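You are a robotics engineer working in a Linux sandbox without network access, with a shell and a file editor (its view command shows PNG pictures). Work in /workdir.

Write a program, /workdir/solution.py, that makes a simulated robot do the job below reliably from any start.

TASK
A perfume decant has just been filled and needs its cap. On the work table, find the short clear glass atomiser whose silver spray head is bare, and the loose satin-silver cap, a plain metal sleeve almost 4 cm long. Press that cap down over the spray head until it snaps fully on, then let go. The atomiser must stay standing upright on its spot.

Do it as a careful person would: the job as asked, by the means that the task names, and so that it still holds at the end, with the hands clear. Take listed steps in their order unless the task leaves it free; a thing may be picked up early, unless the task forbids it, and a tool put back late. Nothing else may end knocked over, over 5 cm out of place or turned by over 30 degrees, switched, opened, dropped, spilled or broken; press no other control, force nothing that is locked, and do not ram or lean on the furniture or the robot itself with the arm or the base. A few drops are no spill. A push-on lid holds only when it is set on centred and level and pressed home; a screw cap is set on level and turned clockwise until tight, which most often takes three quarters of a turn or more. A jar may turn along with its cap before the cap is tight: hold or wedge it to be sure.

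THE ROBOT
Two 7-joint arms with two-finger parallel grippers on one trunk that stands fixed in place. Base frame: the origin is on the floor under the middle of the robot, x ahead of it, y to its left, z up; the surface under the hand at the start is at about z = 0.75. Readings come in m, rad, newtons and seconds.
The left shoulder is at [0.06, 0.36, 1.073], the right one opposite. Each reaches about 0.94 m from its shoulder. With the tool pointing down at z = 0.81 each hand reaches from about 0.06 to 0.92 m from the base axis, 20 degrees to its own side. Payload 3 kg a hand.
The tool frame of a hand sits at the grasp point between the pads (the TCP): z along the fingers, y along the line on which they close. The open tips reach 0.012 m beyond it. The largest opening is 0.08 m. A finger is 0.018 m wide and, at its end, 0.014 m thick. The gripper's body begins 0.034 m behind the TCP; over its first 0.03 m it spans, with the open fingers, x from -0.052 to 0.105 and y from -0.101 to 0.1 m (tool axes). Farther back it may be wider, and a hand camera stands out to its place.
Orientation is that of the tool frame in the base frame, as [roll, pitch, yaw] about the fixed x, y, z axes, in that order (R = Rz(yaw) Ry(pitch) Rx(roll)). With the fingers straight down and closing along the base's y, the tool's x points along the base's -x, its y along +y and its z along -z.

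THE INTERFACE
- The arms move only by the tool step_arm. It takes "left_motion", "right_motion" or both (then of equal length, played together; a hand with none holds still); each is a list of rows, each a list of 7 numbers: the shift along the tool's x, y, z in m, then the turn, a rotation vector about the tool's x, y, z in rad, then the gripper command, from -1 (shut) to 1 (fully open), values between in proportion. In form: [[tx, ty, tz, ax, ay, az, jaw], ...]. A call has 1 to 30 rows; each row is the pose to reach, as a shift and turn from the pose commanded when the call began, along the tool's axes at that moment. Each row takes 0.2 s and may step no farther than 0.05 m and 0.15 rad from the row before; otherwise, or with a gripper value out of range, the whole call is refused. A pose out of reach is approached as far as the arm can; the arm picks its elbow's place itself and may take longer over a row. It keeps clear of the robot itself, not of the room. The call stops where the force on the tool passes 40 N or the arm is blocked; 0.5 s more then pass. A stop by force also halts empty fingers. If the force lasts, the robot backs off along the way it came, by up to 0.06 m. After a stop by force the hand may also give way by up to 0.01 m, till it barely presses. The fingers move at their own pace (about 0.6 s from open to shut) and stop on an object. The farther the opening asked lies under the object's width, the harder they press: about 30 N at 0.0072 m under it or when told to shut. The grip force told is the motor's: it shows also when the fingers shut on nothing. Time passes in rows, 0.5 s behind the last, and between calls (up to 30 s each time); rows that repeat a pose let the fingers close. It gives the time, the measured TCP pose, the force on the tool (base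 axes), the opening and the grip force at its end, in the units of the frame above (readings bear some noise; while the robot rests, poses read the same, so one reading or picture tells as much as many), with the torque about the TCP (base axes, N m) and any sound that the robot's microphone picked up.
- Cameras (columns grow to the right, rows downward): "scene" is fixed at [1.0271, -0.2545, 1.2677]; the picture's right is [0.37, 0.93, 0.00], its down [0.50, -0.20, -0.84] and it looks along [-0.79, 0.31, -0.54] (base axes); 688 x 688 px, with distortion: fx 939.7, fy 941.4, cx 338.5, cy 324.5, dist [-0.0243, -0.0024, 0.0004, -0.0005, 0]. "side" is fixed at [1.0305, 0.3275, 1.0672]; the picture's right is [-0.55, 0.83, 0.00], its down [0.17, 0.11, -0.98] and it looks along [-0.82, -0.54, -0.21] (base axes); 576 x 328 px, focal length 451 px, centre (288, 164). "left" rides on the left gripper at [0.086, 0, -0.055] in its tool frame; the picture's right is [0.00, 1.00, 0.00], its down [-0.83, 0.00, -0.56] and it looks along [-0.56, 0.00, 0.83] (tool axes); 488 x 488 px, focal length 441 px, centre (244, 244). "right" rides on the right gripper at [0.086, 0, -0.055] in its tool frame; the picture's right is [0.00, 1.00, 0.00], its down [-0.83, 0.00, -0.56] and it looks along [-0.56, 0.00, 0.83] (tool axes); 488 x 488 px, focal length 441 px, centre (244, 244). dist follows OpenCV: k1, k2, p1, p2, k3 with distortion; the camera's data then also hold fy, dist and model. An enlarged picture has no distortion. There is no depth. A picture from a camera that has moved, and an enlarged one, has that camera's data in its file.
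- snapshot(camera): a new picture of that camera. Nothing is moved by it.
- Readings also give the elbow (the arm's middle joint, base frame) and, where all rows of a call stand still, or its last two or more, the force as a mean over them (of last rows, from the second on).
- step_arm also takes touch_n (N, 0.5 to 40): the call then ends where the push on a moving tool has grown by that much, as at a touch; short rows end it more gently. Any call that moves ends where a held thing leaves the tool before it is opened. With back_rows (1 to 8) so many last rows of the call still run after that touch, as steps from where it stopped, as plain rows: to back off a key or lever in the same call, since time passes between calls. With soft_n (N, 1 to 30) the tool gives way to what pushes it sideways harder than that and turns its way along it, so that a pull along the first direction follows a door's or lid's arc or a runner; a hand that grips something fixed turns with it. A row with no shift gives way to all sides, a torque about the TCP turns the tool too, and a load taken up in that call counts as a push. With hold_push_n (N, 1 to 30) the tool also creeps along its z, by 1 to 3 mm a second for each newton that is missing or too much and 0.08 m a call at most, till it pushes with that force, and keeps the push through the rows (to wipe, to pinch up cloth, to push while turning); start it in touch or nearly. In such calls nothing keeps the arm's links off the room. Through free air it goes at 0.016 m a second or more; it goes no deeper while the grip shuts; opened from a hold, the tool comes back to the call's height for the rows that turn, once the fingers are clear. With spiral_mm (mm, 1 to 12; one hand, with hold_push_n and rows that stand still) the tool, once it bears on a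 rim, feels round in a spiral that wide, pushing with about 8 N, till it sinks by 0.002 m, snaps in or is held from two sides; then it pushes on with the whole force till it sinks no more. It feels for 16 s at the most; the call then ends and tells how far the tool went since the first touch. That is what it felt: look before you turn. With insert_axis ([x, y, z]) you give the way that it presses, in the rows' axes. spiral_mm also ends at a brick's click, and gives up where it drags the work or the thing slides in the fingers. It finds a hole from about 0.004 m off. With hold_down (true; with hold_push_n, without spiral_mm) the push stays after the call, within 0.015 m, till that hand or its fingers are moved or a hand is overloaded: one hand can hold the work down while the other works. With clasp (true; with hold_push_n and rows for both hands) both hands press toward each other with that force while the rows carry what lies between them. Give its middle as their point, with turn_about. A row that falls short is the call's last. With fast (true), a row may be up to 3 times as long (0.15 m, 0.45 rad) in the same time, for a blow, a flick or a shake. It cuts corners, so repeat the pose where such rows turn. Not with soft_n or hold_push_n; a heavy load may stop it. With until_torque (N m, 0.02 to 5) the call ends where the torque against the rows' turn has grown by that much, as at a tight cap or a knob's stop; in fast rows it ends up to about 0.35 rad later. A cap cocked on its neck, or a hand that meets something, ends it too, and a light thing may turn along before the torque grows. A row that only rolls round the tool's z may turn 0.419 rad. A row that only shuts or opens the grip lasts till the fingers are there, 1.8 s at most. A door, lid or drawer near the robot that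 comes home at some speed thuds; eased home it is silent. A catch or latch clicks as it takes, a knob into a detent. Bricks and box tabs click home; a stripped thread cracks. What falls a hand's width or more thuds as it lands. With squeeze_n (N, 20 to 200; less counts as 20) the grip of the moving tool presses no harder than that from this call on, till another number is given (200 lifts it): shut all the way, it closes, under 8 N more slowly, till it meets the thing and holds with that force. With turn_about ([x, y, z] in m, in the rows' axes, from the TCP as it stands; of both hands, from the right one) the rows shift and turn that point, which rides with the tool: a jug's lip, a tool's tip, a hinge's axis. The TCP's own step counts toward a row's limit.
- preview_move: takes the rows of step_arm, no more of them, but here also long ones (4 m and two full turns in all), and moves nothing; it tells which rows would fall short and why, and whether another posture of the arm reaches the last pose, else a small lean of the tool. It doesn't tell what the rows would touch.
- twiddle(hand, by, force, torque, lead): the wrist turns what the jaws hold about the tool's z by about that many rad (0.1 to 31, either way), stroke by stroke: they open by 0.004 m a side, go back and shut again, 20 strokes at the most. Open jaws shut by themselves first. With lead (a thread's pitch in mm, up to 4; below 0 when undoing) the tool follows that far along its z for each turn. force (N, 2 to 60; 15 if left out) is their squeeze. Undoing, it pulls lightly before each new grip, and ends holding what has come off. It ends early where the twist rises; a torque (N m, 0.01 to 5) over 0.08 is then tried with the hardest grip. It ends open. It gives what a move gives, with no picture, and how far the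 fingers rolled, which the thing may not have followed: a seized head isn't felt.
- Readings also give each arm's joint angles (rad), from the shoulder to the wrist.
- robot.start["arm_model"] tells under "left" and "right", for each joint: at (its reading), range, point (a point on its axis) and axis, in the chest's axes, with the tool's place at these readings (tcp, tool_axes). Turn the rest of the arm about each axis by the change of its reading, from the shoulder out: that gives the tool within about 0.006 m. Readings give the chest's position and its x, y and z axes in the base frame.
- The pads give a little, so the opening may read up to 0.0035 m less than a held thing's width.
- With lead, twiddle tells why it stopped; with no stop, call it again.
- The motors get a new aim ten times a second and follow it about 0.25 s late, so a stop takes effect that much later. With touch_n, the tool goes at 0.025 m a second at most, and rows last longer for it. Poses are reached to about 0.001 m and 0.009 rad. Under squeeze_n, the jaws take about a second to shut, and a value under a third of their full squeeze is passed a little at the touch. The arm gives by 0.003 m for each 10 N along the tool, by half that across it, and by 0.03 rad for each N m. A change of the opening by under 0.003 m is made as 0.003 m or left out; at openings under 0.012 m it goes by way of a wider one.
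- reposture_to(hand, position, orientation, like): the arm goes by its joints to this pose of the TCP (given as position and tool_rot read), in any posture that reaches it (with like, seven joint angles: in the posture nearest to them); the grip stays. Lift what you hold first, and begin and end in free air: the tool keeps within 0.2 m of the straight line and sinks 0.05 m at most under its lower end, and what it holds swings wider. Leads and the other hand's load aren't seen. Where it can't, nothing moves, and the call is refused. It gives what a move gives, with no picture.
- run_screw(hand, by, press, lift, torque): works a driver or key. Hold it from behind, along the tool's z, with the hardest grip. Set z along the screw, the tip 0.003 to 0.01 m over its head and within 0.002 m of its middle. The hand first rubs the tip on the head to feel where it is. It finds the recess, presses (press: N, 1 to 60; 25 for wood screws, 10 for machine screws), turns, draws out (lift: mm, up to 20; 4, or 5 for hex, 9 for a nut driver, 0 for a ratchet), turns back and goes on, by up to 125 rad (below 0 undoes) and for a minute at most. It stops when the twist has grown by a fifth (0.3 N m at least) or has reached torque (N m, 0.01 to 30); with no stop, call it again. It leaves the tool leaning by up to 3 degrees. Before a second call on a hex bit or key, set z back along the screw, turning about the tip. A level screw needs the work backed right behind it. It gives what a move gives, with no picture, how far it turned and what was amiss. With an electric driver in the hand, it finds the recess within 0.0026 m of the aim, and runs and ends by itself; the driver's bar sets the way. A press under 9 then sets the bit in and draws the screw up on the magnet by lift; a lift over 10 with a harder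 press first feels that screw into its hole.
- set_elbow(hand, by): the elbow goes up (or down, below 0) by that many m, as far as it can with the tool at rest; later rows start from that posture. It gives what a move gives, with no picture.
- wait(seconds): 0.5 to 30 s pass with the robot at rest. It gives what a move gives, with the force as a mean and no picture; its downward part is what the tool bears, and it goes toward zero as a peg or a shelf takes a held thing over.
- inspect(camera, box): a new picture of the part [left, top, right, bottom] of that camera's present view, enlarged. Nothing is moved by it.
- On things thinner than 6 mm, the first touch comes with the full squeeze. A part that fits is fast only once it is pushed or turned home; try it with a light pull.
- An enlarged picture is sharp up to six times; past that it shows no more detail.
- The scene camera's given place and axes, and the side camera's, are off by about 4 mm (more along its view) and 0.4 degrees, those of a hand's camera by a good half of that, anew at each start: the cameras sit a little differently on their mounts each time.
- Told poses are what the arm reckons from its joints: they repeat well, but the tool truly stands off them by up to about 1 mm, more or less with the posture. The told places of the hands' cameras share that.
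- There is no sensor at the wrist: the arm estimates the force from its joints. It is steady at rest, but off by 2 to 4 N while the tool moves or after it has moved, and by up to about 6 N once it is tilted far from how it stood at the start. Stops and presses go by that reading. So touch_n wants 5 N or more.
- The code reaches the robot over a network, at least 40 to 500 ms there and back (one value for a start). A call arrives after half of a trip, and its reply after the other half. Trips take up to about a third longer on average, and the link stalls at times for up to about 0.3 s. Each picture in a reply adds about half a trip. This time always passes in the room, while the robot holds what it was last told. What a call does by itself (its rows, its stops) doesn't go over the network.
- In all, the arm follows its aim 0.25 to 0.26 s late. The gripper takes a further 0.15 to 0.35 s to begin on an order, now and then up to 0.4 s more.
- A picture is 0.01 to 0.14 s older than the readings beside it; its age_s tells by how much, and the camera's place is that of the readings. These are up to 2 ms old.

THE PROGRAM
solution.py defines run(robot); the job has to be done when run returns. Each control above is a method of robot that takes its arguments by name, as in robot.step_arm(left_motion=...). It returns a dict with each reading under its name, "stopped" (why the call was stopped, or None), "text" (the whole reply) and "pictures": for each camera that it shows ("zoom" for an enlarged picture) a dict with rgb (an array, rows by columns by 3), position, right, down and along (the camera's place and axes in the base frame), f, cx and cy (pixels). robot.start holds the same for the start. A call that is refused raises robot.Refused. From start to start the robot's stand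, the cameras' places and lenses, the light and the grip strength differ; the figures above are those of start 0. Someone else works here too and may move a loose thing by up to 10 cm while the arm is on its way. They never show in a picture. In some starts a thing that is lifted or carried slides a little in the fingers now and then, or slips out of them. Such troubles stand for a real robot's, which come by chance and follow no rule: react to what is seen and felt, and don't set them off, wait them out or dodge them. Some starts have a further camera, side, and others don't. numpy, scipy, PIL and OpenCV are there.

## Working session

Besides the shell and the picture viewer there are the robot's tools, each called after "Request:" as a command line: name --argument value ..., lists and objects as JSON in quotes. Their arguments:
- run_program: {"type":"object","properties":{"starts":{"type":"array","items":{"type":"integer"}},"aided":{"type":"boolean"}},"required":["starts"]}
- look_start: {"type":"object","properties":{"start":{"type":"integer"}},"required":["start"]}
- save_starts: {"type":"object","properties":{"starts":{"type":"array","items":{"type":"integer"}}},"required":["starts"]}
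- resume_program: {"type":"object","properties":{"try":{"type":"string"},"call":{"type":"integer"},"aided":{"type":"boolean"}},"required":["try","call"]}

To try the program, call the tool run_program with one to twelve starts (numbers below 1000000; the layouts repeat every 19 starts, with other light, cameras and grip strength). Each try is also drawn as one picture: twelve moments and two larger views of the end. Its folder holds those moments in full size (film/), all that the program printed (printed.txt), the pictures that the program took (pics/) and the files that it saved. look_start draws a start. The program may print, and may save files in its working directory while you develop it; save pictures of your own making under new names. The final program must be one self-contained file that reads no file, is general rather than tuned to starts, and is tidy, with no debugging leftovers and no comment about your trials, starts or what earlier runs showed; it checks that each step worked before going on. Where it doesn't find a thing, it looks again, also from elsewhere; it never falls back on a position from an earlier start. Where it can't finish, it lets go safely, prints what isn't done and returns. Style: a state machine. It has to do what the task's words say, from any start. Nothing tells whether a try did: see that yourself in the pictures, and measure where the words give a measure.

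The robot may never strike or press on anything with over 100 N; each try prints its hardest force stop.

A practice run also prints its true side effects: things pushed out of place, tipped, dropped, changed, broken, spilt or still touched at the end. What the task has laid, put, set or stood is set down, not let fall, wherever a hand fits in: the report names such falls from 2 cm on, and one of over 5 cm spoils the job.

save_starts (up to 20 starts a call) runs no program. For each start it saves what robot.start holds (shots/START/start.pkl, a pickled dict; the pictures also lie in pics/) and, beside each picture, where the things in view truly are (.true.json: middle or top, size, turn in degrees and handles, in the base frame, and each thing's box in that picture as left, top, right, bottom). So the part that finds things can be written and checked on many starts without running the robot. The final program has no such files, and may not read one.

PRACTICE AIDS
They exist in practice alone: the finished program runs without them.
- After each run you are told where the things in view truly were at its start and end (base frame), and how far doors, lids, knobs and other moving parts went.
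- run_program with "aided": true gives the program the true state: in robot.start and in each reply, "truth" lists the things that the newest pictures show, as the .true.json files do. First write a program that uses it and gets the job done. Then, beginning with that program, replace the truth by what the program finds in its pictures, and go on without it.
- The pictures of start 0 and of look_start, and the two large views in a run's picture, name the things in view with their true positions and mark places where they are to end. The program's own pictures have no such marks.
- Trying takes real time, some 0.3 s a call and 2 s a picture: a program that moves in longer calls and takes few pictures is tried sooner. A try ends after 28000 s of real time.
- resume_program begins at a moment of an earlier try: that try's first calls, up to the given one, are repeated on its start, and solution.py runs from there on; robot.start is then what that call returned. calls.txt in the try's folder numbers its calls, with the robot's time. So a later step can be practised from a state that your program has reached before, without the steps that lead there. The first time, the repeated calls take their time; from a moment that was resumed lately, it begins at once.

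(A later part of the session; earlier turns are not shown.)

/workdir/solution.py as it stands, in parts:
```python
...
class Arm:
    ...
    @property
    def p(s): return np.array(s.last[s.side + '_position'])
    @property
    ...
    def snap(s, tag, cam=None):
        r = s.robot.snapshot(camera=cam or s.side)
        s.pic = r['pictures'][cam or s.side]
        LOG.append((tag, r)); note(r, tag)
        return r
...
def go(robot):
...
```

```bash
cd /workdir && cat > dev/main.py <<'EOF'
"""Press the loose metal cap onto the bare perfume atomiser.

The sides of both parts mirror the table, but their flat tops show as clean discs. A disc of
known size in an enlarged picture from a hand's camera gives its place in space, so the same
measurement finds the parts, calibrates the camera, follows the cap in the fingers and checks
how deep it sits at the end.
"""
from collections import Counter, namedtuple

import cv2
import numpy as np
from scipy import ndimage, optimize, signal
from scipy.spatial.transform import Rotation

# The parts, in metres.
TABLE_Z = 0.75
CAP_LENGTH = 0.036
CAP_WIDTH = 0.017
CAP_DISC = 0.00769          # radius of the cap's flat top
ATOMISER_HEIGHT = 0.072
BUTTON_DISC = 0.0042        # radius of the spray button's flat top
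COLLAR_DEPTH = 0.0138       # from the button's top down to the collar's upper edge
BEAD_DEPTH = 0.023          # how far the cap's rim gets below the button's top before the snap
SEAT_DEPTH = 0.0242         # and after it

# The robot, in metres and newtons.
FULL_OPENING = 0.08
WORK_OPENING = 0.048
FINGERTIP = 0.012           # beyond the TCP
PALM = 0.034                # behind the TCP
REACH = 0.775               # level distance from the shoulder, with the tool pointing down
SAFE_Z = 0.97
TOUCH_FORCE = 5.0
MOST_PUSH = 32.0

HOVER = 0.02                # gap under the cap's rim at which the button is still in full view
VANTAGES = [(0.42, 0.0, 1.02), (0.46, -0.12, 1.0), (0.46, 0.12, 1.0), (0.30, 0.0, 1.05),
            (0.36, -0.22, 1.05), (0.36, 0.22, 1.05)]
UP = np.array([0.0, 0.0, 1.0])

Disc = namedtuple("Disc", "centre normal share view")


class Unfinished(Exception):
    """The job can't be carried on; the message tells why."""


# ---------------------------------------------------------------- geometry

def unit(vectors):
    return vectors / np.linalg.norm(vectors, axis=-1, keepdims=True)


def level(vector):
    return vector * [1.0, 1.0, 0.0]


def level_gap(a, b):
    return float(np.linalg.norm(level(a - b)))


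def turn(rotvec):
    return Rotation.from_rotvec(rotvec).as_matrix()


def pointing_down(yaw=0.0, pitch=0.0):
    """Tool axes with the fingers down; a pitch below zero swings them forward."""
    return Rotation.from_euler("yz", [pitch, yaw]).as_matrix() @ np.diag([-1.0, 1.0, -1.0])


def plane_axes(normal):
    first = unit(np.cross(np.eye(3)[np.argmin(np.abs(normal))], normal))
    return first, np.cross(normal, first)


def lean(axis):
    return float(np.arccos(np.clip(axis @ UP, -1.0, 1.0)))


# ---------------------------------------------------------------- vision

class View:
    """A picture from a hand's camera, with the camera's pose corrected for its mount."""

    def __init__(self, picture, mount):
        axes = np.column_stack([picture["right"], picture["down"], picture["along"]])
        self.told_origin = np.array(picture["position"], float)
        self.told_axes = Rotation.from_matrix(axes).as_matrix()
        self.origin = self.told_origin + self.told_axes @ mount[:3]
        self.axes = self.told_axes @ turn(mount[3:])
        self.rgb = np.asarray(picture["rgb"], np.float32)
        self.size = np.array(self.rgb.shape[1::-1])
        self.focal = float(picture["f"])
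        self.middle = np.array([picture["cx"], picture["cy"]], float) - 0.5

    def local(self, points):
        return (points - self.origin) @ self.axes

    def pixels(self, points):
        local = self.local(points)
        return self.middle + self.focal * local[..., :2] / np.maximum(local[..., 2:], 1e-3)

    def rays(self, pixels):
        flat = (pixels - self.middle) / self.focal
        return unit(np.concatenate([flat, np.ones_like(flat[..., :1])], -1) @ self.axes.T)

    def shows(self, pixels, margin=0):
        return np.all((pixels >= margin) & (pixels <= self.size - 1 - margin), axis=-1)

    def pixels_per_metre(self, point):
        return self.focal / np.linalg.norm(point - self.origin)

    def sample(self, pixels, blur=0.0):
        rgb = cv2.GaussianBlur(self.rgb, (0, 0), blur) if blur > 0.3 else self.rgb
        return cv2.remap(rgb, pixels.astype(np.float32), None, cv2.INTER_CUBIC,
                         borderMode=cv2.BORDER_REPLICATE)


def flatten(view, middle, normal, half, cell):
    """Lay the picture onto a plane: the grid's points, their colours and which are in view."""
    steps = np.arange(-half, half + cell / 2, cell)
    first, second = plane_axes(normal)
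    grid = middle + steps[:, None, None] * first + steps[None, :, None] * second
    pixels = view.pixels(grid)
    colours = view.sample(pixels, 0.4 * cell * view.pixels_per_metre(middle))
    return grid, colours, view.shows(pixels, 2)


def find_circles(view, middle, normal, half, radii, most):
    """Plain patches with a round edge in a plane, best first, as (score, centre, radius)."""
    cell = min(radii) / 6
    grid, colours, seen = flatten(view, middle, normal, half, cell)
    colours = cv2.GaussianBlur(colours, (0, 0), 0.8)
    slope = np.gradient(colours, axis=0) + 1j * np.gradient(colours, axis=1)
    # Squaring doubles the edge's angle, so that light on dark counts like dark on light.
    edges = (slope ** 2).sum(-1) / ((np.abs(slope) ** 2).sum(-1) + 36.0) * seen
    scores = []
    for cells in np.asarray(radii) / cell:
        steps = np.arange(-int(cells) - 4, int(cells) + 5)
        spokes = steps[:, None] + 1j * steps[None, :]
        ring = np.exp(-0.5 * ((np.abs(spokes) - cells) / 0.6) ** 2)
        core = np.abs(spokes) < cells - 2.5
        roundness = signal.fftconvolve(edges, ring * np.exp(-2j * np.angle(spokes)), "same").real
        clutter = signal.fftconvolve(np.abs(edges), core, "same")
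        scores.append(roundness / ring.sum() - 0.5 * clutter / core.sum())
    score, which = np.max(scores, 0), np.argmax(scores, 0)
    peaks = np.argwhere((score == ndimage.maximum_filter(score, 9)) & (score > 0.15))
    found = [(score[i, j], grid[i, j], radii[which[i, j]]) for i, j in peaks]
    return sorted(found, key=lambda circle: -circle[0])[:most]


def outline(view, centre, normal, radius, count=120):
    angles = np.linspace(0, 2 * np.pi, count, endpoint=False)[:, None]
    first, second = plane_axes(normal)
    return view.pixels(centre + radius * (np.cos(angles) * first + np.sin(angles) * second))


def edge_pixels(view, ring, band, innermost):
    """Edge points within band pixels of a closed outline: the innermost ones, or the nearest."""
    along = unit(np.roll(ring, -1, 0) - np.roll(ring, 1, 0))
    out = along[:, ::-1] * [1, -1]
    out *= np.sign(((ring - ring.mean(0)) * out).sum())
    steps = np.arange(-band - 3, band + 3.1, 0.5)
    lines = ring[:, None] + steps[None, :, None] * out[:, None]
    strips = np.mean([view.sample(lines + k * along[:, None]) for k in range(-2, 3)], 0)
    slopes = np.linalg.norm(ndimage.gaussian_filter1d(strips, 2.0, axis=1, order=1), axis=-1)
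    floor = max(4 * np.percentile(slopes, 30), 1.0)
    found = []
    for line, slope, direction in zip(lines, slopes, out):
        peaks = 6 + signal.find_peaks(slope[6:-6], height=max(floor, 0.15 * slope.max()))[0]
        if len(peaks) and view.shows(line[[0, -1]]).all():
            k = peaks[0] if innermost else peaks[np.argmin(np.abs(steps[peaks]))]
            before, peak, after = slope[k - 1:k + 2]
            between = 0.25 * (before - after) / min(before - 2 * peak + after, -1e-6)
            found.append(line[k] + between * direction)
    return np.reshape(found, (-1, 2))


def misses(view, pixels, centre, normal, radius):
    """How far each pixel lies outside a circle's outline, in pixels."""
    rays = view.rays(pixels)
    facing = rays @ normal
    distance = (centre - view.origin) @ normal / facing
    spokes = view.origin + distance[:, None] * rays - centre
    out = unit(spokes)
    stretch = np.linalg.norm(out - np.outer((out * rays).sum(1) / facing, normal), axis=1)
    return (np.linalg.norm(spokes, axis=1) - radius) * view.focal / (distance * stretch)


def fit_disc(view, centre, normal, radius, may_lean):
    """Fit a disc of known radius to the edges near a first guess."""
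    size = radius * view.pixels_per_metre(centre)

    def pose(x):
        return centre + 1e-3 * x[:3], (turn([*(0.02 * x[3:]), 0.0]) @ normal if may_lean else normal)

    def cost(x, pixels):
        return np.r_[misses(view, pixels, *pose(x), radius), 0.05 * x[3:]]

    x = np.zeros(5)
    for band, innermost, scale in ((0.2 * size, True, 2.0), (0.1 * size, True, 1.0),
                                   (4.0, False, 0.7), (3.0, False, 0.7)):
        ring = outline(view, *pose(x), radius)
        pixels = edge_pixels(view, ring, band, innermost)
        if len(pixels) < 30:
            return None
        x = optimize.least_squares(cost, x, loss="cauchy", f_scale=scale, args=(pixels,)).x
    close = np.abs(misses(view, pixels, *pose(x), radius)) < np.clip(size / 50, 0.7, 1.5)
    return Disc(*pose(x), close.sum() / len(ring), view)


def find_disc(view, guess, radius, slack, normals=(UP,), may_lean=False):
    """The disc of this radius within slack of the guess, or None."""
    radii = radius * np.geomspace(0.87, 1.2, 9)
    circles = [(*circle, normal) for normal in normals
               for circle in find_circles(view, guess, normal, slack + 1.4 * radius, radii, 3)]
    best = None
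    for _, spot, seen_radius, normal in sorted(circles, key=lambda circle: -circle[0])[:6]:
        centre = view.origin + (spot - view.origin) * radius / seen_radius
        disc = fit_disc(view, centre, normal, radius, may_lean)
        if disc and np.linalg.norm(disc.centre - guess) < 2 * slack:
            if disc.share > (best.share if best else 0.65):
                best = disc
        if best and best.share > 0.85:
            break
    return best


def fit_mount(discs):
    """The camera's shift and turn on its mount from sightings of one disc that stood still.

    Gives the mount, the disc's place and the largest disagreement between the sightings.
    """
    def places(mount):
        return np.array([d.view.told_origin + d.view.told_axes
                         @ (mount[:3] + turn(mount[3:]) @ d.view.local(d.centre)) for d in discs])

    def cost(mount):
        weights = np.array([[1 / np.linalg.norm(d.view.local(d.centre)) ** 2] for d in discs])
        middle = (weights ** 2 * places(mount)).sum(0) / (weights ** 2).sum()
        return np.r_[((places(mount) - middle) * weights * 150).ravel(),
                     mount[:3] / 0.0025, mount[3:] / 0.004]

    mount = optimize.least_squares(cost, np.zeros(6), x_scale=1e-3).x
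    seen = places(mount)
    return mount, seen[-1], np.linalg.norm(seen - seen.mean(0), axis=1).max()


# ---------------------------------------------------------------- one arm

class Hand:
    """One arm with its gripper and camera, commanded in the base frame."""

    def __init__(self, robot, side):
        self.robot, self.side = robot, side
        self.reading = robot.start
        self.aim, self.aim_axes = self.position, self.axes
        self.opening = self.width
        self.mount, self.calibrated = np.zeros(6), False
        self.shoulder = (np.array(robot.start["arm_model"][side]["point"][0])
                         + robot.start["chest position"])
        self.lens = dict(robot.start["pictures"][side])
        self.lens["position"] = (self.lens["position"] - self.position) @ self.axes
        for axis in ("right", "down", "along"):
            self.lens[axis] = self.lens[axis] @ self.axes

    @property
    def position(self):
        return np.array(self.reading[f"{self.side}_position"])

    @property
    def axes(self):
        return Rotation.from_euler("xyz", self.reading[f"{self.side}_tool_rot"]).as_matrix()

    @property
    def width(self):
        return self.reading[f"{self.side}_gripper_width"]

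    @property
    def push(self):
        """The upward force on the tool."""
        return self.reading.get(f"{self.side}_mean force", self.reading[f"{self.side}_ft_force"])[2]

    @property
    def heard_snap(self):
        return any(line.startswith("heard") and ("snap" in line or "click" in line)
                   for line in self.reading["text"].splitlines())

    def reaches(self, point):
        return level_gap(point, self.shoulder) < REACH

    def move(self, position=None, axes=None, opening=None, pace=0.03, rest=1, **options):
        """Go straight to a pose at pace metres a row; tells whether the way was free."""
        position = self.aim if position is None else np.asarray(position, float)
        axes = self.aim_axes if axes is None else axes
        if opening is not None:
            self.opening = opening
        jaw = float(np.clip(2 * self.opening / FULL_OPENING - 1, -1, 1))
        while True:
            shift = (position - self.aim) @ self.aim_axes
            swing = Rotation.from_matrix(self.aim_axes.T @ axes).as_rotvec()
            count = int(np.ceil(max(np.linalg.norm(shift) / pace, np.linalg.norm(swing) / 0.12, 1)))
            shares = np.arange(1, min(count, 30 - rest) + 1) / count
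            rows = [[*map(float, share * shift), *map(float, share * swing), jaw] for share in shares]
            rows += rows[-1:] * rest
            self.reading = self.robot.step_arm(**{f"{self.side}_motion": rows}, **options)
            if self.reading["stopped"]:
                self.give_way(shift)
                return False
            self.aim = self.aim + self.aim_axes @ (shares[-1] * shift)
            self.aim_axes = self.aim_axes @ turn(shares[-1] * swing)
            if shares[-1] == 1:
                return True

    def give_way(self, shift):
        """Follow where a stop has left the commanded pose."""
        if "row's line" in self.reading["text"] and np.linalg.norm(shift) > 1e-5:
            way = unit(self.aim_axes @ shift)
            self.aim = self.aim + way * (way @ (self.position - self.aim))
        else:
            self.aim = self.position
        self.aim_axes = self.axes

    def nudge(self, shift, **options):
        return self.move(self.aim + shift, **options)

    def travel(self, position, axes, height):
        """Rise to at least this height, cross over and come down; tells whether the way was free."""
        top = max(height, position[2])
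        if self.aim[2] < top - 0.002 and not self.nudge((top - self.aim[2]) * UP, rest=0):
            return False
        return self.move(level(position) + top * UP, axes) and (top == position[2] or self.move(position))

    def camera_at(self, position, axes):
        """The camera as it would stand with the tool at this pose."""
        picture = dict(self.lens, position=position + axes @ self.lens["position"])
        picture.update({axis: axes @ self.lens[axis] for axis in ("right", "down", "along")})
        return View(picture, self.mount)

    def look(self):
        return View(self.robot.snapshot(camera=self.side)["pictures"][self.side], self.mount)

    def look_closely(self, point, half):
        """An enlarged picture of what lies within half metres of the point."""
        camera = self.camera_at(self.position, self.axes)
        reach = int(np.clip(half * camera.focal / camera.local(point)[2], 40, camera.size.min() / 2))
        u, v = (int(c) for c in np.clip(camera.pixels(point), reach, camera.size - reach))
        reply = self.robot.inspect(camera=self.side, box=[u - reach, v - reach, u + reach, v + reach])
        return View(reply["pictures"]["zoom"], self.mount)

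    def measure(self, guess, radius, slack=0.006, **options):
        return find_disc(self.look_closely(guess, radius + slack), guess, radius, slack, **options)

    def search(self, radius, height):
        """The place of a level disc of this radius at about this height anywhere in view, or None."""
        view = self.look()
        middle = level(view.origin + 0.24 * unit(level(view.axes[:, 2]))) + height * UP
        for score, spot, _ in find_circles(view, middle, UP, 0.3, radius * np.array([0.94, 1.05, 1.16]), 4):
            disc = self.measure(spot, radius, slack=0.015) if score > 0.4 else None
            if disc and abs(disc.centre[2] - height) < 0.018:
                return disc.centre
        return None


# ---------------------------------------------------------------- the job

class Capping:
    """The state machine: each state does one step, checks it and returns the next state."""

    def __init__(self, robot):
        self.hands = [Hand(robot, "right"), Hand(robot, "left")]
        self.hand = self.hands[0]
        self.button = None          # middle of the spray button's top
        self.cap = None             # middle of the cap's top, while it stands on the table
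        self.grasp = None           # the cap's top and axis in the tool's frame, while it is held
        self.snapped = False
        self.visits = Counter()

    def run(self):
        state = self.survey
        while state is not None:
            self.visits[state.__name__] += 1
            if self.visits[state.__name__] > 8:
                raise Unfinished(f"the step '{state.__name__}' keeps failing")
            state = state()

    # ------------------------------------------------------------ helpers

    def park(self, hand):
        spot = np.array([hand.shoulder[0] + 0.34, hand.shoulder[1], 1.05])
        if np.linalg.norm(hand.aim - spot) > 0.01:
            hand.travel(spot, pointing_down(), SAFE_Z)

    def take_over(self, hand):
        self.park(next(other for other in self.hands if other is not hand))
        self.hand = hand

    def vantages(self):
        """Move the working hand from one outlook to the next."""
        for vantage in np.array(VANTAGES):
            if self.hand.reaches(vantage) and self.hand.travel(vantage, pointing_down(), SAFE_Z):
                yield vantage

    def view_from(self, point, offset, axes, height):
        """Bring the hand to where the point lies at this offset in the tool's frame."""
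        return self.hand.travel(point - axes @ offset, axes, height)

    def holding(self):
        return abs(self.hand.width - CAP_WIDTH) < 0.004 and self.hand.opening == 0

    def held_cap(self):
        """Measure the cap in the fingers: the middle of its rim and its axis, or None."""
        hand = self.hand
        if not self.holding():
            return None
        top, axis = hand.position + hand.axes @ self.grasp[0], hand.axes @ self.grasp[1]
        leans = [turn(angle * hand.axes[:, 1]) @ axis for angle in (0, -0.12, 0.12, -0.24, 0.24)]
        disc = (hand.measure(top, CAP_DISC, 0.004, normals=leans[:1], may_lean=True)
                or hand.measure(top, CAP_DISC, 0.012, normals=leans, may_lean=True))
        if disc is None:
            return None
        self.grasp = (disc.centre - hand.position) @ hand.axes, disc.normal @ hand.axes
        return disc.centre - CAP_LENGTH * disc.normal, disc.normal

    def clear_height(self):
        """The TCP's height at which the held cap passes well over the atomiser."""
        return self.button[2] + HOVER + 0.008 + CAP_LENGTH + self.grasp[0][2]

    def grip_plan(self):
        """Tool axes, and where the cap's top is to lie in them, that keep clear of the atomiser."""
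        def room(yaw):
            x, y, _ = (self.button - self.cap) @ pointing_down(yaw)
            palm = max(-0.052 - x, x - 0.105, abs(y) - 0.101) - 0.012
            fingers = max(abs(x) - 0.009, abs(y) - WORK_OPENING / 2 - 0.025) - 0.018
            return palm, fingers

        yaws = sorted(np.arange(-1.5, 1.51, 0.15), key=abs)
        yaw = max(yaws, key=lambda yaw: (min(room(yaw)[1], 0.0), room(yaw)[0] > 0))
        if room(yaw)[1] < 0:
            raise Unfinished("the cap stands too close to the atomiser to be taken")
        axes = pointing_down(yaw)
        deepest = 0.008 if room(yaw)[0] > 0 else self.cap[2] + PALM - self.button[2] - 0.003
        camera = self.hand.camera_at(self.cap, axes)
        for depth in np.arange(deepest, -0.008, -0.0005):
            offset = np.array([0.001, 0.0, -depth])
            if camera.shows(outline(camera, self.cap + axes @ offset, UP, CAP_DISC), 4).all():
                break
        return axes, offset

    def steer(self, target, tolerance, tries):
        """Shift the held cap's rim over the target; gives the rim as last seen, or None."""
        for attempt in range(tries + 1):
            held = self.held_cap()
            if held is None:
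                return None
            error = level(target - held[0])
            if np.linalg.norm(error) < tolerance or attempt == tries:
                return held[0]
            self.hand.nudge(error if attempt == 0 else 0.7 * error, pace=0.002)

    def press_home(self, rest_push):
        """Push down in short steps until the snap, the force limit or a slip, then ease off."""
        hand = self.hand
        start, aim = hand.position, hand.aim
        for _ in range(18):
            drift = level(hand.position - start)
            free = hand.nudge(-0.0015 * UP - 0.5 * drift, pace=0.0005, rest=2)
            if self.snapped:
                break
            self.snapped = hand.heard_snap
            if not free or hand.push - rest_push > MOST_PUSH or start[2] - hand.position[2] > 0.004:
                break
        hand.move(level(aim) + hand.position[2] * UP, pace=0.002)

    def let_go(self):
        """Open the fingers slowly and lift them off the cap."""
        hand = self.hand
        for opening in (CAP_WIDTH + 0.004, CAP_WIDTH + 0.012):
            hand.move(opening=opening)
        self.grasp = None
        hand.nudge(0.035 * UP, pace=0.01)

    # ------------------------------------------------------------ states

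    def survey(self):
        """Find both parts from above and choose the arm that reaches them best."""
        self.take_over(self.hand)
        self.button = self.cap = None
        for _ in self.vantages():
            if self.button is None:
                self.button = self.hand.search(BUTTON_DISC, TABLE_Z + ATOMISER_HEIGHT)
            if self.cap is None:
                self.cap = self.hand.search(CAP_DISC, TABLE_Z + CAP_LENGTH)
            if self.button is not None and self.cap is not None:
                break
        else:
            raise Unfinished(f"the {'atomiser' if self.button is None else 'cap'} can't be found")
        self.take_over(min(self.hands, key=lambda hand: max(level_gap(part, hand.shoulder)
                                                            for part in (self.button, self.cap))))
        return self.grip if self.hand.calibrated else self.calibrate

    def calibrate(self):
        """Look at the button from several sides, for its place and for the camera's on its mount."""
        hand = self.hand
        hand.move(opening=WORK_OPENING, rest=0)
        discs = []
        for offset, yaw, pitch in (((-0.07, 0.0, 0.15), 0.0, 0.0), ((-0.025, 0.025, 0.05), 0.6, 0.0),
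                                   ((0.01, 0.0, 0.07), 0.0, -0.3), ((-0.025, -0.025, 0.05), -0.6, 0.0),
                                   ((0.0, 0.0, 0.05), 0.0, 0.0)):
            self.view_from(self.button, offset, pointing_down(yaw, pitch), 0.0 if discs else SAFE_Z)
            disc = hand.measure(self.button, BUTTON_DISC, 0.008 if discs else 0.015)
            if disc is None or abs(disc.centre[2] - TABLE_Z - ATOMISER_HEIGHT) > 0.018:
                return self.survey
            discs.append(disc)
            self.button = disc.centre
        mount, button, spread = fit_mount(discs)
        if spread > 0.0012:
            return self.calibrate
        hand.mount, hand.calibrated, self.button = mount, True, button
        return self.grip

    def grip(self):
        """Come down over the cap, looking on the way, and shut the fingers on it."""
        hand = self.hand
        axes, offset = self.grip_plan()
        hand.move(opening=WORK_OPENING, rest=0)
        height = self.button[2] + 0.04
        for gap, slack in ((0.075, 0.015), (0.03, 0.006), (0.0, 0.005)):
            position = self.cap - axes @ offset + gap * UP
            free = hand.travel(position, axes, height) if gap > 0.05 else hand.move(
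                position, pace=0.03 if gap else 0.005, touch_n=2 * TOUCH_FORCE)
            disc = hand.measure(self.cap, CAP_DISC, slack) if free else None
            if disc is None:
                return self.survey
            self.cap = disc.centre
        off_centre = (self.cap - hand.position) @ hand.axes - offset
        if np.linalg.norm(off_centre) > 0.0007:
            hand.nudge(hand.axes @ off_centre, pace=0.002)
        hand.move(opening=0, rest=0)
        self.grasp = offset, UP @ axes
        if self.held_cap() is None:
            self.let_go()
            return self.survey
        return self.carry

    def carry(self):
        """Lift the cap and bring it over the atomiser."""
        hand = self.hand
        hand.move(level(hand.aim) + max(self.clear_height(), hand.aim[2]) * UP, pace=0.02)
        if self.held_cap() is None:
            return self.regain
        axes = pointing_down()
        hand.move(level(self.button - axes @ self.grasp[0]) + self.clear_height() * UP, axes, pace=0.02)
        return self.align

    def align(self):
        """Hold the cap upright just over the button, measuring both from the same place."""
        hand = self.hand
        for _ in range(5):
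            held = self.held_cap()
            if held is None:
                return self.regain
            rim, axis = held
            if lean(axis) > 0.015:
                upright = turn(unit(np.cross(axis, UP)) * lean(axis))
                hand.move(rim + upright @ (hand.aim - rim), upright @ hand.aim_axes)
                continue
            if rim[2] - self.button[2] < HOVER - 0.002:
                hand.nudge((self.button[2] + HOVER - rim[2]) * UP, pace=0.01)
                continue
            disc = hand.measure(self.button, BUTTON_DISC, 0.007)
            if disc is None:
                return self.seek_atomiser
            self.button = disc.centre
            error = self.button + HOVER * UP - rim
            if np.linalg.norm(error) < 0.0015:
                hand.nudge(level(error), pace=0.002)
                return self.lower
            hand.nudge(error, pace=0.005)
        return self.align

    def seek_atomiser(self):
        """The atomiser has left its place: find it again with the cap in hand."""
        for _ in self.vantages():
            button = self.hand.search(BUTTON_DISC, self.button[2])
            if button is not None:
                self.button = button
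                return self.carry
        raise Unfinished("the atomiser can't be found")

    def lower(self):
        """Slide the cap over the button and the collar until it rests on the snap bead."""
        hand = self.hand
        waiting_z = self.button[2] - COLLAR_DEPTH + 0.002
        free = hand.nudge((waiting_z - self.button[2] - HOVER) * UP, pace=0.002, touch_n=TOUCH_FORCE)
        if not free:
            hand.nudge(0.03 * UP, pace=0.005)
            return self.align
        for shift in 0.0005 * np.array([[0, 0, 0], [1, 0, 0], [-1, 0, 0], [0, 1, 0], [0, -1, 0]]):
            rim = self.steer(self.button + shift, 0.0002, 4)
            if rim is None:
                return self.regain
            self.rest_push = hand.push
            free = hand.nudge((self.button[2] - SEAT_DEPTH - 0.004 - rim[2]) * UP,
                              pace=0.001, touch_n=TOUCH_FORCE)
            self.snapped = hand.heard_snap
            held = self.held_cap()
            if held is None:
                return self.regain
            depth = self.button[2] - held[0][2]
            if depth > SEAT_DEPTH + 0.002:
                return self.carry
            if depth > BEAD_DEPTH - 0.002:
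                return self.press
            hand.nudge((waiting_z - held[0][2]) * UP, pace=0.002)
        hand.nudge(-0.002 * UP, pace=0.001, touch_n=TOUCH_FORCE)
        self.let_go()
        return self.check

    def press(self):
        """Press the held cap past the bead and let go."""
        self.press_home(self.rest_push)
        self.let_go()
        return self.check

    def check(self):
        """Measure the cap on the atomiser: it has to be level and as low as a seated cap."""
        hand = self.hand
        seat = self.button + (CAP_LENGTH - SEAT_DEPTH) * UP
        self.view_from(seat, (0.0, 0.0, 0.05), pointing_down(), 0.0)
        disc = hand.measure(seat, CAP_DISC, 0.014, may_lean=True)
        if disc is None:
            return self.survey
        proud = disc.centre[2] - seat[2]
        self.button = level(disc.centre) + self.button[2] * UP
        if lean(disc.normal) < 0.05 and proud < (0.0009 if self.snapped else 0.0004):
            return self.finish
        self.cap = disc.centre
        return self.press_on_top

    def press_on_top(self):
        """Press the cap home with the shut fingertips, which can't slip along it."""
        hand = self.hand
        self.snapped = False
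        hand.move(opening=0.0, rest=0)
        hand.move(self.cap + (FINGERTIP + 0.005) * UP, pointing_down(), pace=0.01)
        rest_push = hand.push
        if not hand.nudge(-0.01 * UP, pace=0.001, touch_n=TOUCH_FORCE):
            self.press_home(rest_push)
        hand.nudge(0.02 * UP, pace=0.004)
        hand.move(opening=WORK_OPENING, rest=0)
        return self.check

    def regain(self):
        """The cap has left the fingers: look for it again."""
        self.let_go()
        return self.survey

    def finish(self):
        self.hand.nudge(max(SAFE_Z - self.hand.aim[2], 0.0) * UP)
        print("The cap is snapped on and the atomiser stands upright.")
        return None


def run(robot):
    job = Capping(robot)
    try:
        job.run()
    except (Unfinished, robot.Refused) as trouble:
        print(f"The cap is not on the atomiser: {trouble}.")
EOF
cat > dev/wrap.py <<'EOF'

# ======== development wrapper
import pickle as _pk, sys as _sys
np.set_printoptions(precision=2, suppress=True, linewidth=200)
_log = open('log.txt', 'w'); _pics = []
def _p(*a): print(*a, file=_log); _log.flush()
def _mm(v): return np.asarray(v) * 1e3
_short = []
def _wrap_state(name):
    f = getattr(Capping, name)
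    def g(self):
        _p('==', name, self.hand.side); _short.append(name)
        return f(self)
    g.__name__ = name
    setattr(Capping, name, g)
import inspect as _insp
_src = open('solution.py').read().split('# ======== development')[0]
import re as _re
for _n in _re.findall(r'    def (\w+)\(self\)', _src.split('-- states')[1]): _wrap_state(_n)
_move = Hand.move
def move(self, *a, **k):
    r = _move(self, *a, **k)
    extra = [l[:110] for l in self.reading['text'].split('\n') if not l.startswith(('right_', 'chest', 'left_', 'left joints', 'right joints', 'time'))]
    _p(f"  {self.reading['time']:.1f} {self.side[0]} p{_mm(self.position)} e{_mm(self.position - self.aim)} F{self.reading[self.side + '_ft_force']} w{self.width} g{self.reading[self.side + '_gripper_force']}", extra or '')
    if any('heard' in l for l in extra): _short.append([l for l in extra if 'heard' in l][0])
    if not r: _short.append('|')
    return r
Hand.move = move
_fd = find_disc
def find_disc(view, guess, radius, slack, **k):
    d = _fd(view, guess, radius, slack, **k)
    _p('    disc', len(_pics) - 1, radius, *(('c', _mm(d.centre), 'n', np.degrees(d.normal[:2]), 'share %.2f' % d.share) if d else ('NONE', _mm(guess))))
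    if not d: _short.append('none')
    return d
_fm = fit_mount
def fit_mount(discs):
    r = _fm(discs); _p('    mount', _mm(r[0]), _mm(r[1]), _mm(r[2])); return r
_hc = Capping.held_cap
def held_cap(self):
    r = _hc(self)
    if r: _p('    held', _mm(self.grasp[0]), 'rim-button', _mm(r[0] - self.button))
    return r
Capping.held_cap = held_cap
class _Spy:
    def __init__(s, robot): s._r = robot
    def __getattr__(s, n):
        f = getattr(s._r, n)
        if n not in ('snapshot', 'inspect'): return f
        def g(**k):
            r = f(**k); pic = list(r['pictures'].values())[0]
            _pics.append({a: b for a, b in pic.items()})
            t = [(t['name'][-8:], t['centre'], t['tilt'], t['yaw']) for t in r.get('truth', []) if 'overcap' in t['name'] or 'perfume atomiser' in t['name']]
            if t: _p('    truth', t)
            return r
        return g
_run = run
def run(robot):
    try:
        _run(_Spy(robot))
    finally:
        _pk.dump(_pics, open('pics.pkl', 'wb')); print(' '.join(_short))
EOF
cat dev/main.py dev/wrap.py > solution.py; python3 -c "import ast;ast.parse(open('/workdir/solution.py').read())"
```

```text
(no output)
```

Request:
run_program --starts '[2,9]' --aided true

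```text
start 2: the program ran to its end; ended at 100 s after 66 calls; force stops 0; side effects: none; picture: runs/006_start2/film.png
truly, at the start (base frame, m): spray pump middle [0.52, -0.09, 0.787], turned 90.0 degrees; short silver-capped atomiser button middle [0.52, -0.09, 0.817], slid to -0.0 (shut 0.0, open 0.003); short silver-capped perfume atomiser middle [0.52, -0.09, 0.777], turned 90.0 degrees; long satin overcap middle [0.52, 0.05, 0.768], turned 90.0 degrees; test tube middle [0.753, 0.167, 0.832], turned 90.0 degrees; toner cap middle [0.751, -0.264, 0.918], turned 178.0 degrees; test tube middle [0.752, 0.142, 0.832], turned 90.0 degrees; test tube middle [0.75, 0.117, 0.832], turned 90.0 degrees; test tube middle [0.748, 0.092, 0.832], turned 90.0 degrees; square sample cap middle [0.782, 0.165, 0.838], turned 98.0 degrees; square sample cap middle [0.781, 0.14, 0.842], turned 86.0 degrees; test tube middle [0.746, 0.067, 0.832], turned 90.0 degrees; toner bottle middle [0.751, -0.264, 0.835], turned 178.0 degrees; lettered box lid middle [0.622, -0.504, 0.778], turned 91.0 degrees; large storage basket middle [0.626, 0.482, 0.83], turned 89.0 degrees; wide sample cap middle [0.777, 0.09, 0.82], turned 90.0 degrees
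truly, at the end (base frame, m): spray pump middle [0.519, -0.09, 0.787], turned 90.0 degrees; long satin overcap middle [0.519, -0.09, 0.816], turned 90.0 degrees; short silver-capped atomiser button middle [0.519, -0.09, 0.817], slid to -0.0 (shut 0.0, open 0.003); short silver-capped perfume atomiser middle [0.519, -0.09, 0.777], turned 90.0 degrees; toner cap middle [0.751, -0.264, 0.918], turned 178.0 degrees; flacon cap middle [0.733, -0.071, 0.764], turned 84.0 degrees; flacon cap middle [0.729, -0.179, 0.764], turned 93.0 degrees; test tube middle [0.746, 0.067, 0.832], turned 90.0 degrees; test tube middle [0.748, 0.092, 0.832], turned 90.0 degrees; toner bottle middle [0.751, -0.264, 0.835], turned 178.0 degrees; dropper cap middle [0.797, 0.0, 0.806], turned 125.0 degrees; sample cap middle [0.783, -0.239, 0.815], turned 90.0 degrees; test tube middle [0.75, 0.117, 0.832], turned 90.0 degrees; black perfume flacon middle [0.786, -0.077, 0.764], turned 84.0 degrees; large storage basket middle [0.626, 0.482, 0.83], turned 89.0 degrees; wide sample cap middle [0.777, 0.09, 0.82], turned 90.0 degrees
truly, parts that move: short silver-capped atomiser button slides from 0 (shut) to 3 (open) mm: -0 at the start, -0 to -0 on the way, -0 at the end
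The cap is snapped on and the atomiser stands upright.
survey calibrate grip carry align lower | press heard: snap check finish

start 9: the program ran to its end; ended at 120 s after 125 calls; force stops 0; side effects: decant work tipped; decant work was pushed out of place; picture: runs/006_start9/film.png
truly, at the start (base frame, m): spray pump middle [0.62, -0.04, 0.787], turned 90.0 degrees; short silver-capped atomiser button middle [0.62, -0.04, 0.817], slid to -0.0 (shut 0.0, open 0.003); short silver-capped perfume atomiser middle [0.62, -0.04, 0.777], turned 90.0 degrees; toner cap middle [0.851, -0.214, 0.918], turned 178.0 degrees; long satin overcap middle [0.62, 0.1, 0.768], turned 90.0 degrees; test tube middle [0.853, 0.217, 0.832], turned 90.0 degrees; test tube middle [0.852, 0.192, 0.832], turned 90.0 degrees; test tube middle [0.85, 0.167, 0.832], turned 90.0 degrees; test tube middle [0.848, 0.142, 0.832], turned 90.0 degrees; square sample cap middle [0.881, 0.19, 0.842], turned 86.0 degrees; test tube middle [0.846, 0.117, 0.832], turned 90.0 degrees; toner bottle middle [0.851, -0.214, 0.835], turned 178.0 degrees; wide sample cap middle [0.877, 0.14, 0.82], turned 90.0 degrees; test tube rack middle [0.863, 0.154, 0.786], turned 86.0 degrees; flacon cap middle [0.829, -0.129, 0.764], turned 93.0 degrees; gold-capped sample vial middle [0.877, 0.14, 0.787], turned 90.0 degrees
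truly, at the end (base frame, m): spray pump middle [0.596, 0.034, 0.761], turned -7.0 degrees; long satin overcap middle [0.599, 0.062, 0.76], turned -7.0 degrees; short silver-capped atomiser button middle [0.599, 0.064, 0.76], slid to -0.0 (shut 0.0, open 0.003); lettered box lid middle [0.722, -0.454, 0.778], turned 91.0 degrees; short silver-capped perfume atomiser middle [0.595, 0.025, 0.761], turned -7.0 degrees; flat gift box middle [0.722, -0.454, 0.77], turned 91.0 degrees
truly, parts that move: short silver-capped atomiser button slides from 0 (shut) to 3 (open) mm: -0 at the start, -0 to -0 on the way, -0 at the end
The cap is not on the atomiser: the atomiser can't be found.
survey calibrate calibrate grip carry align lower | press heard: snap check none survey heard: thud none none none none none none none none none none none none none none none none none none none none none none
```

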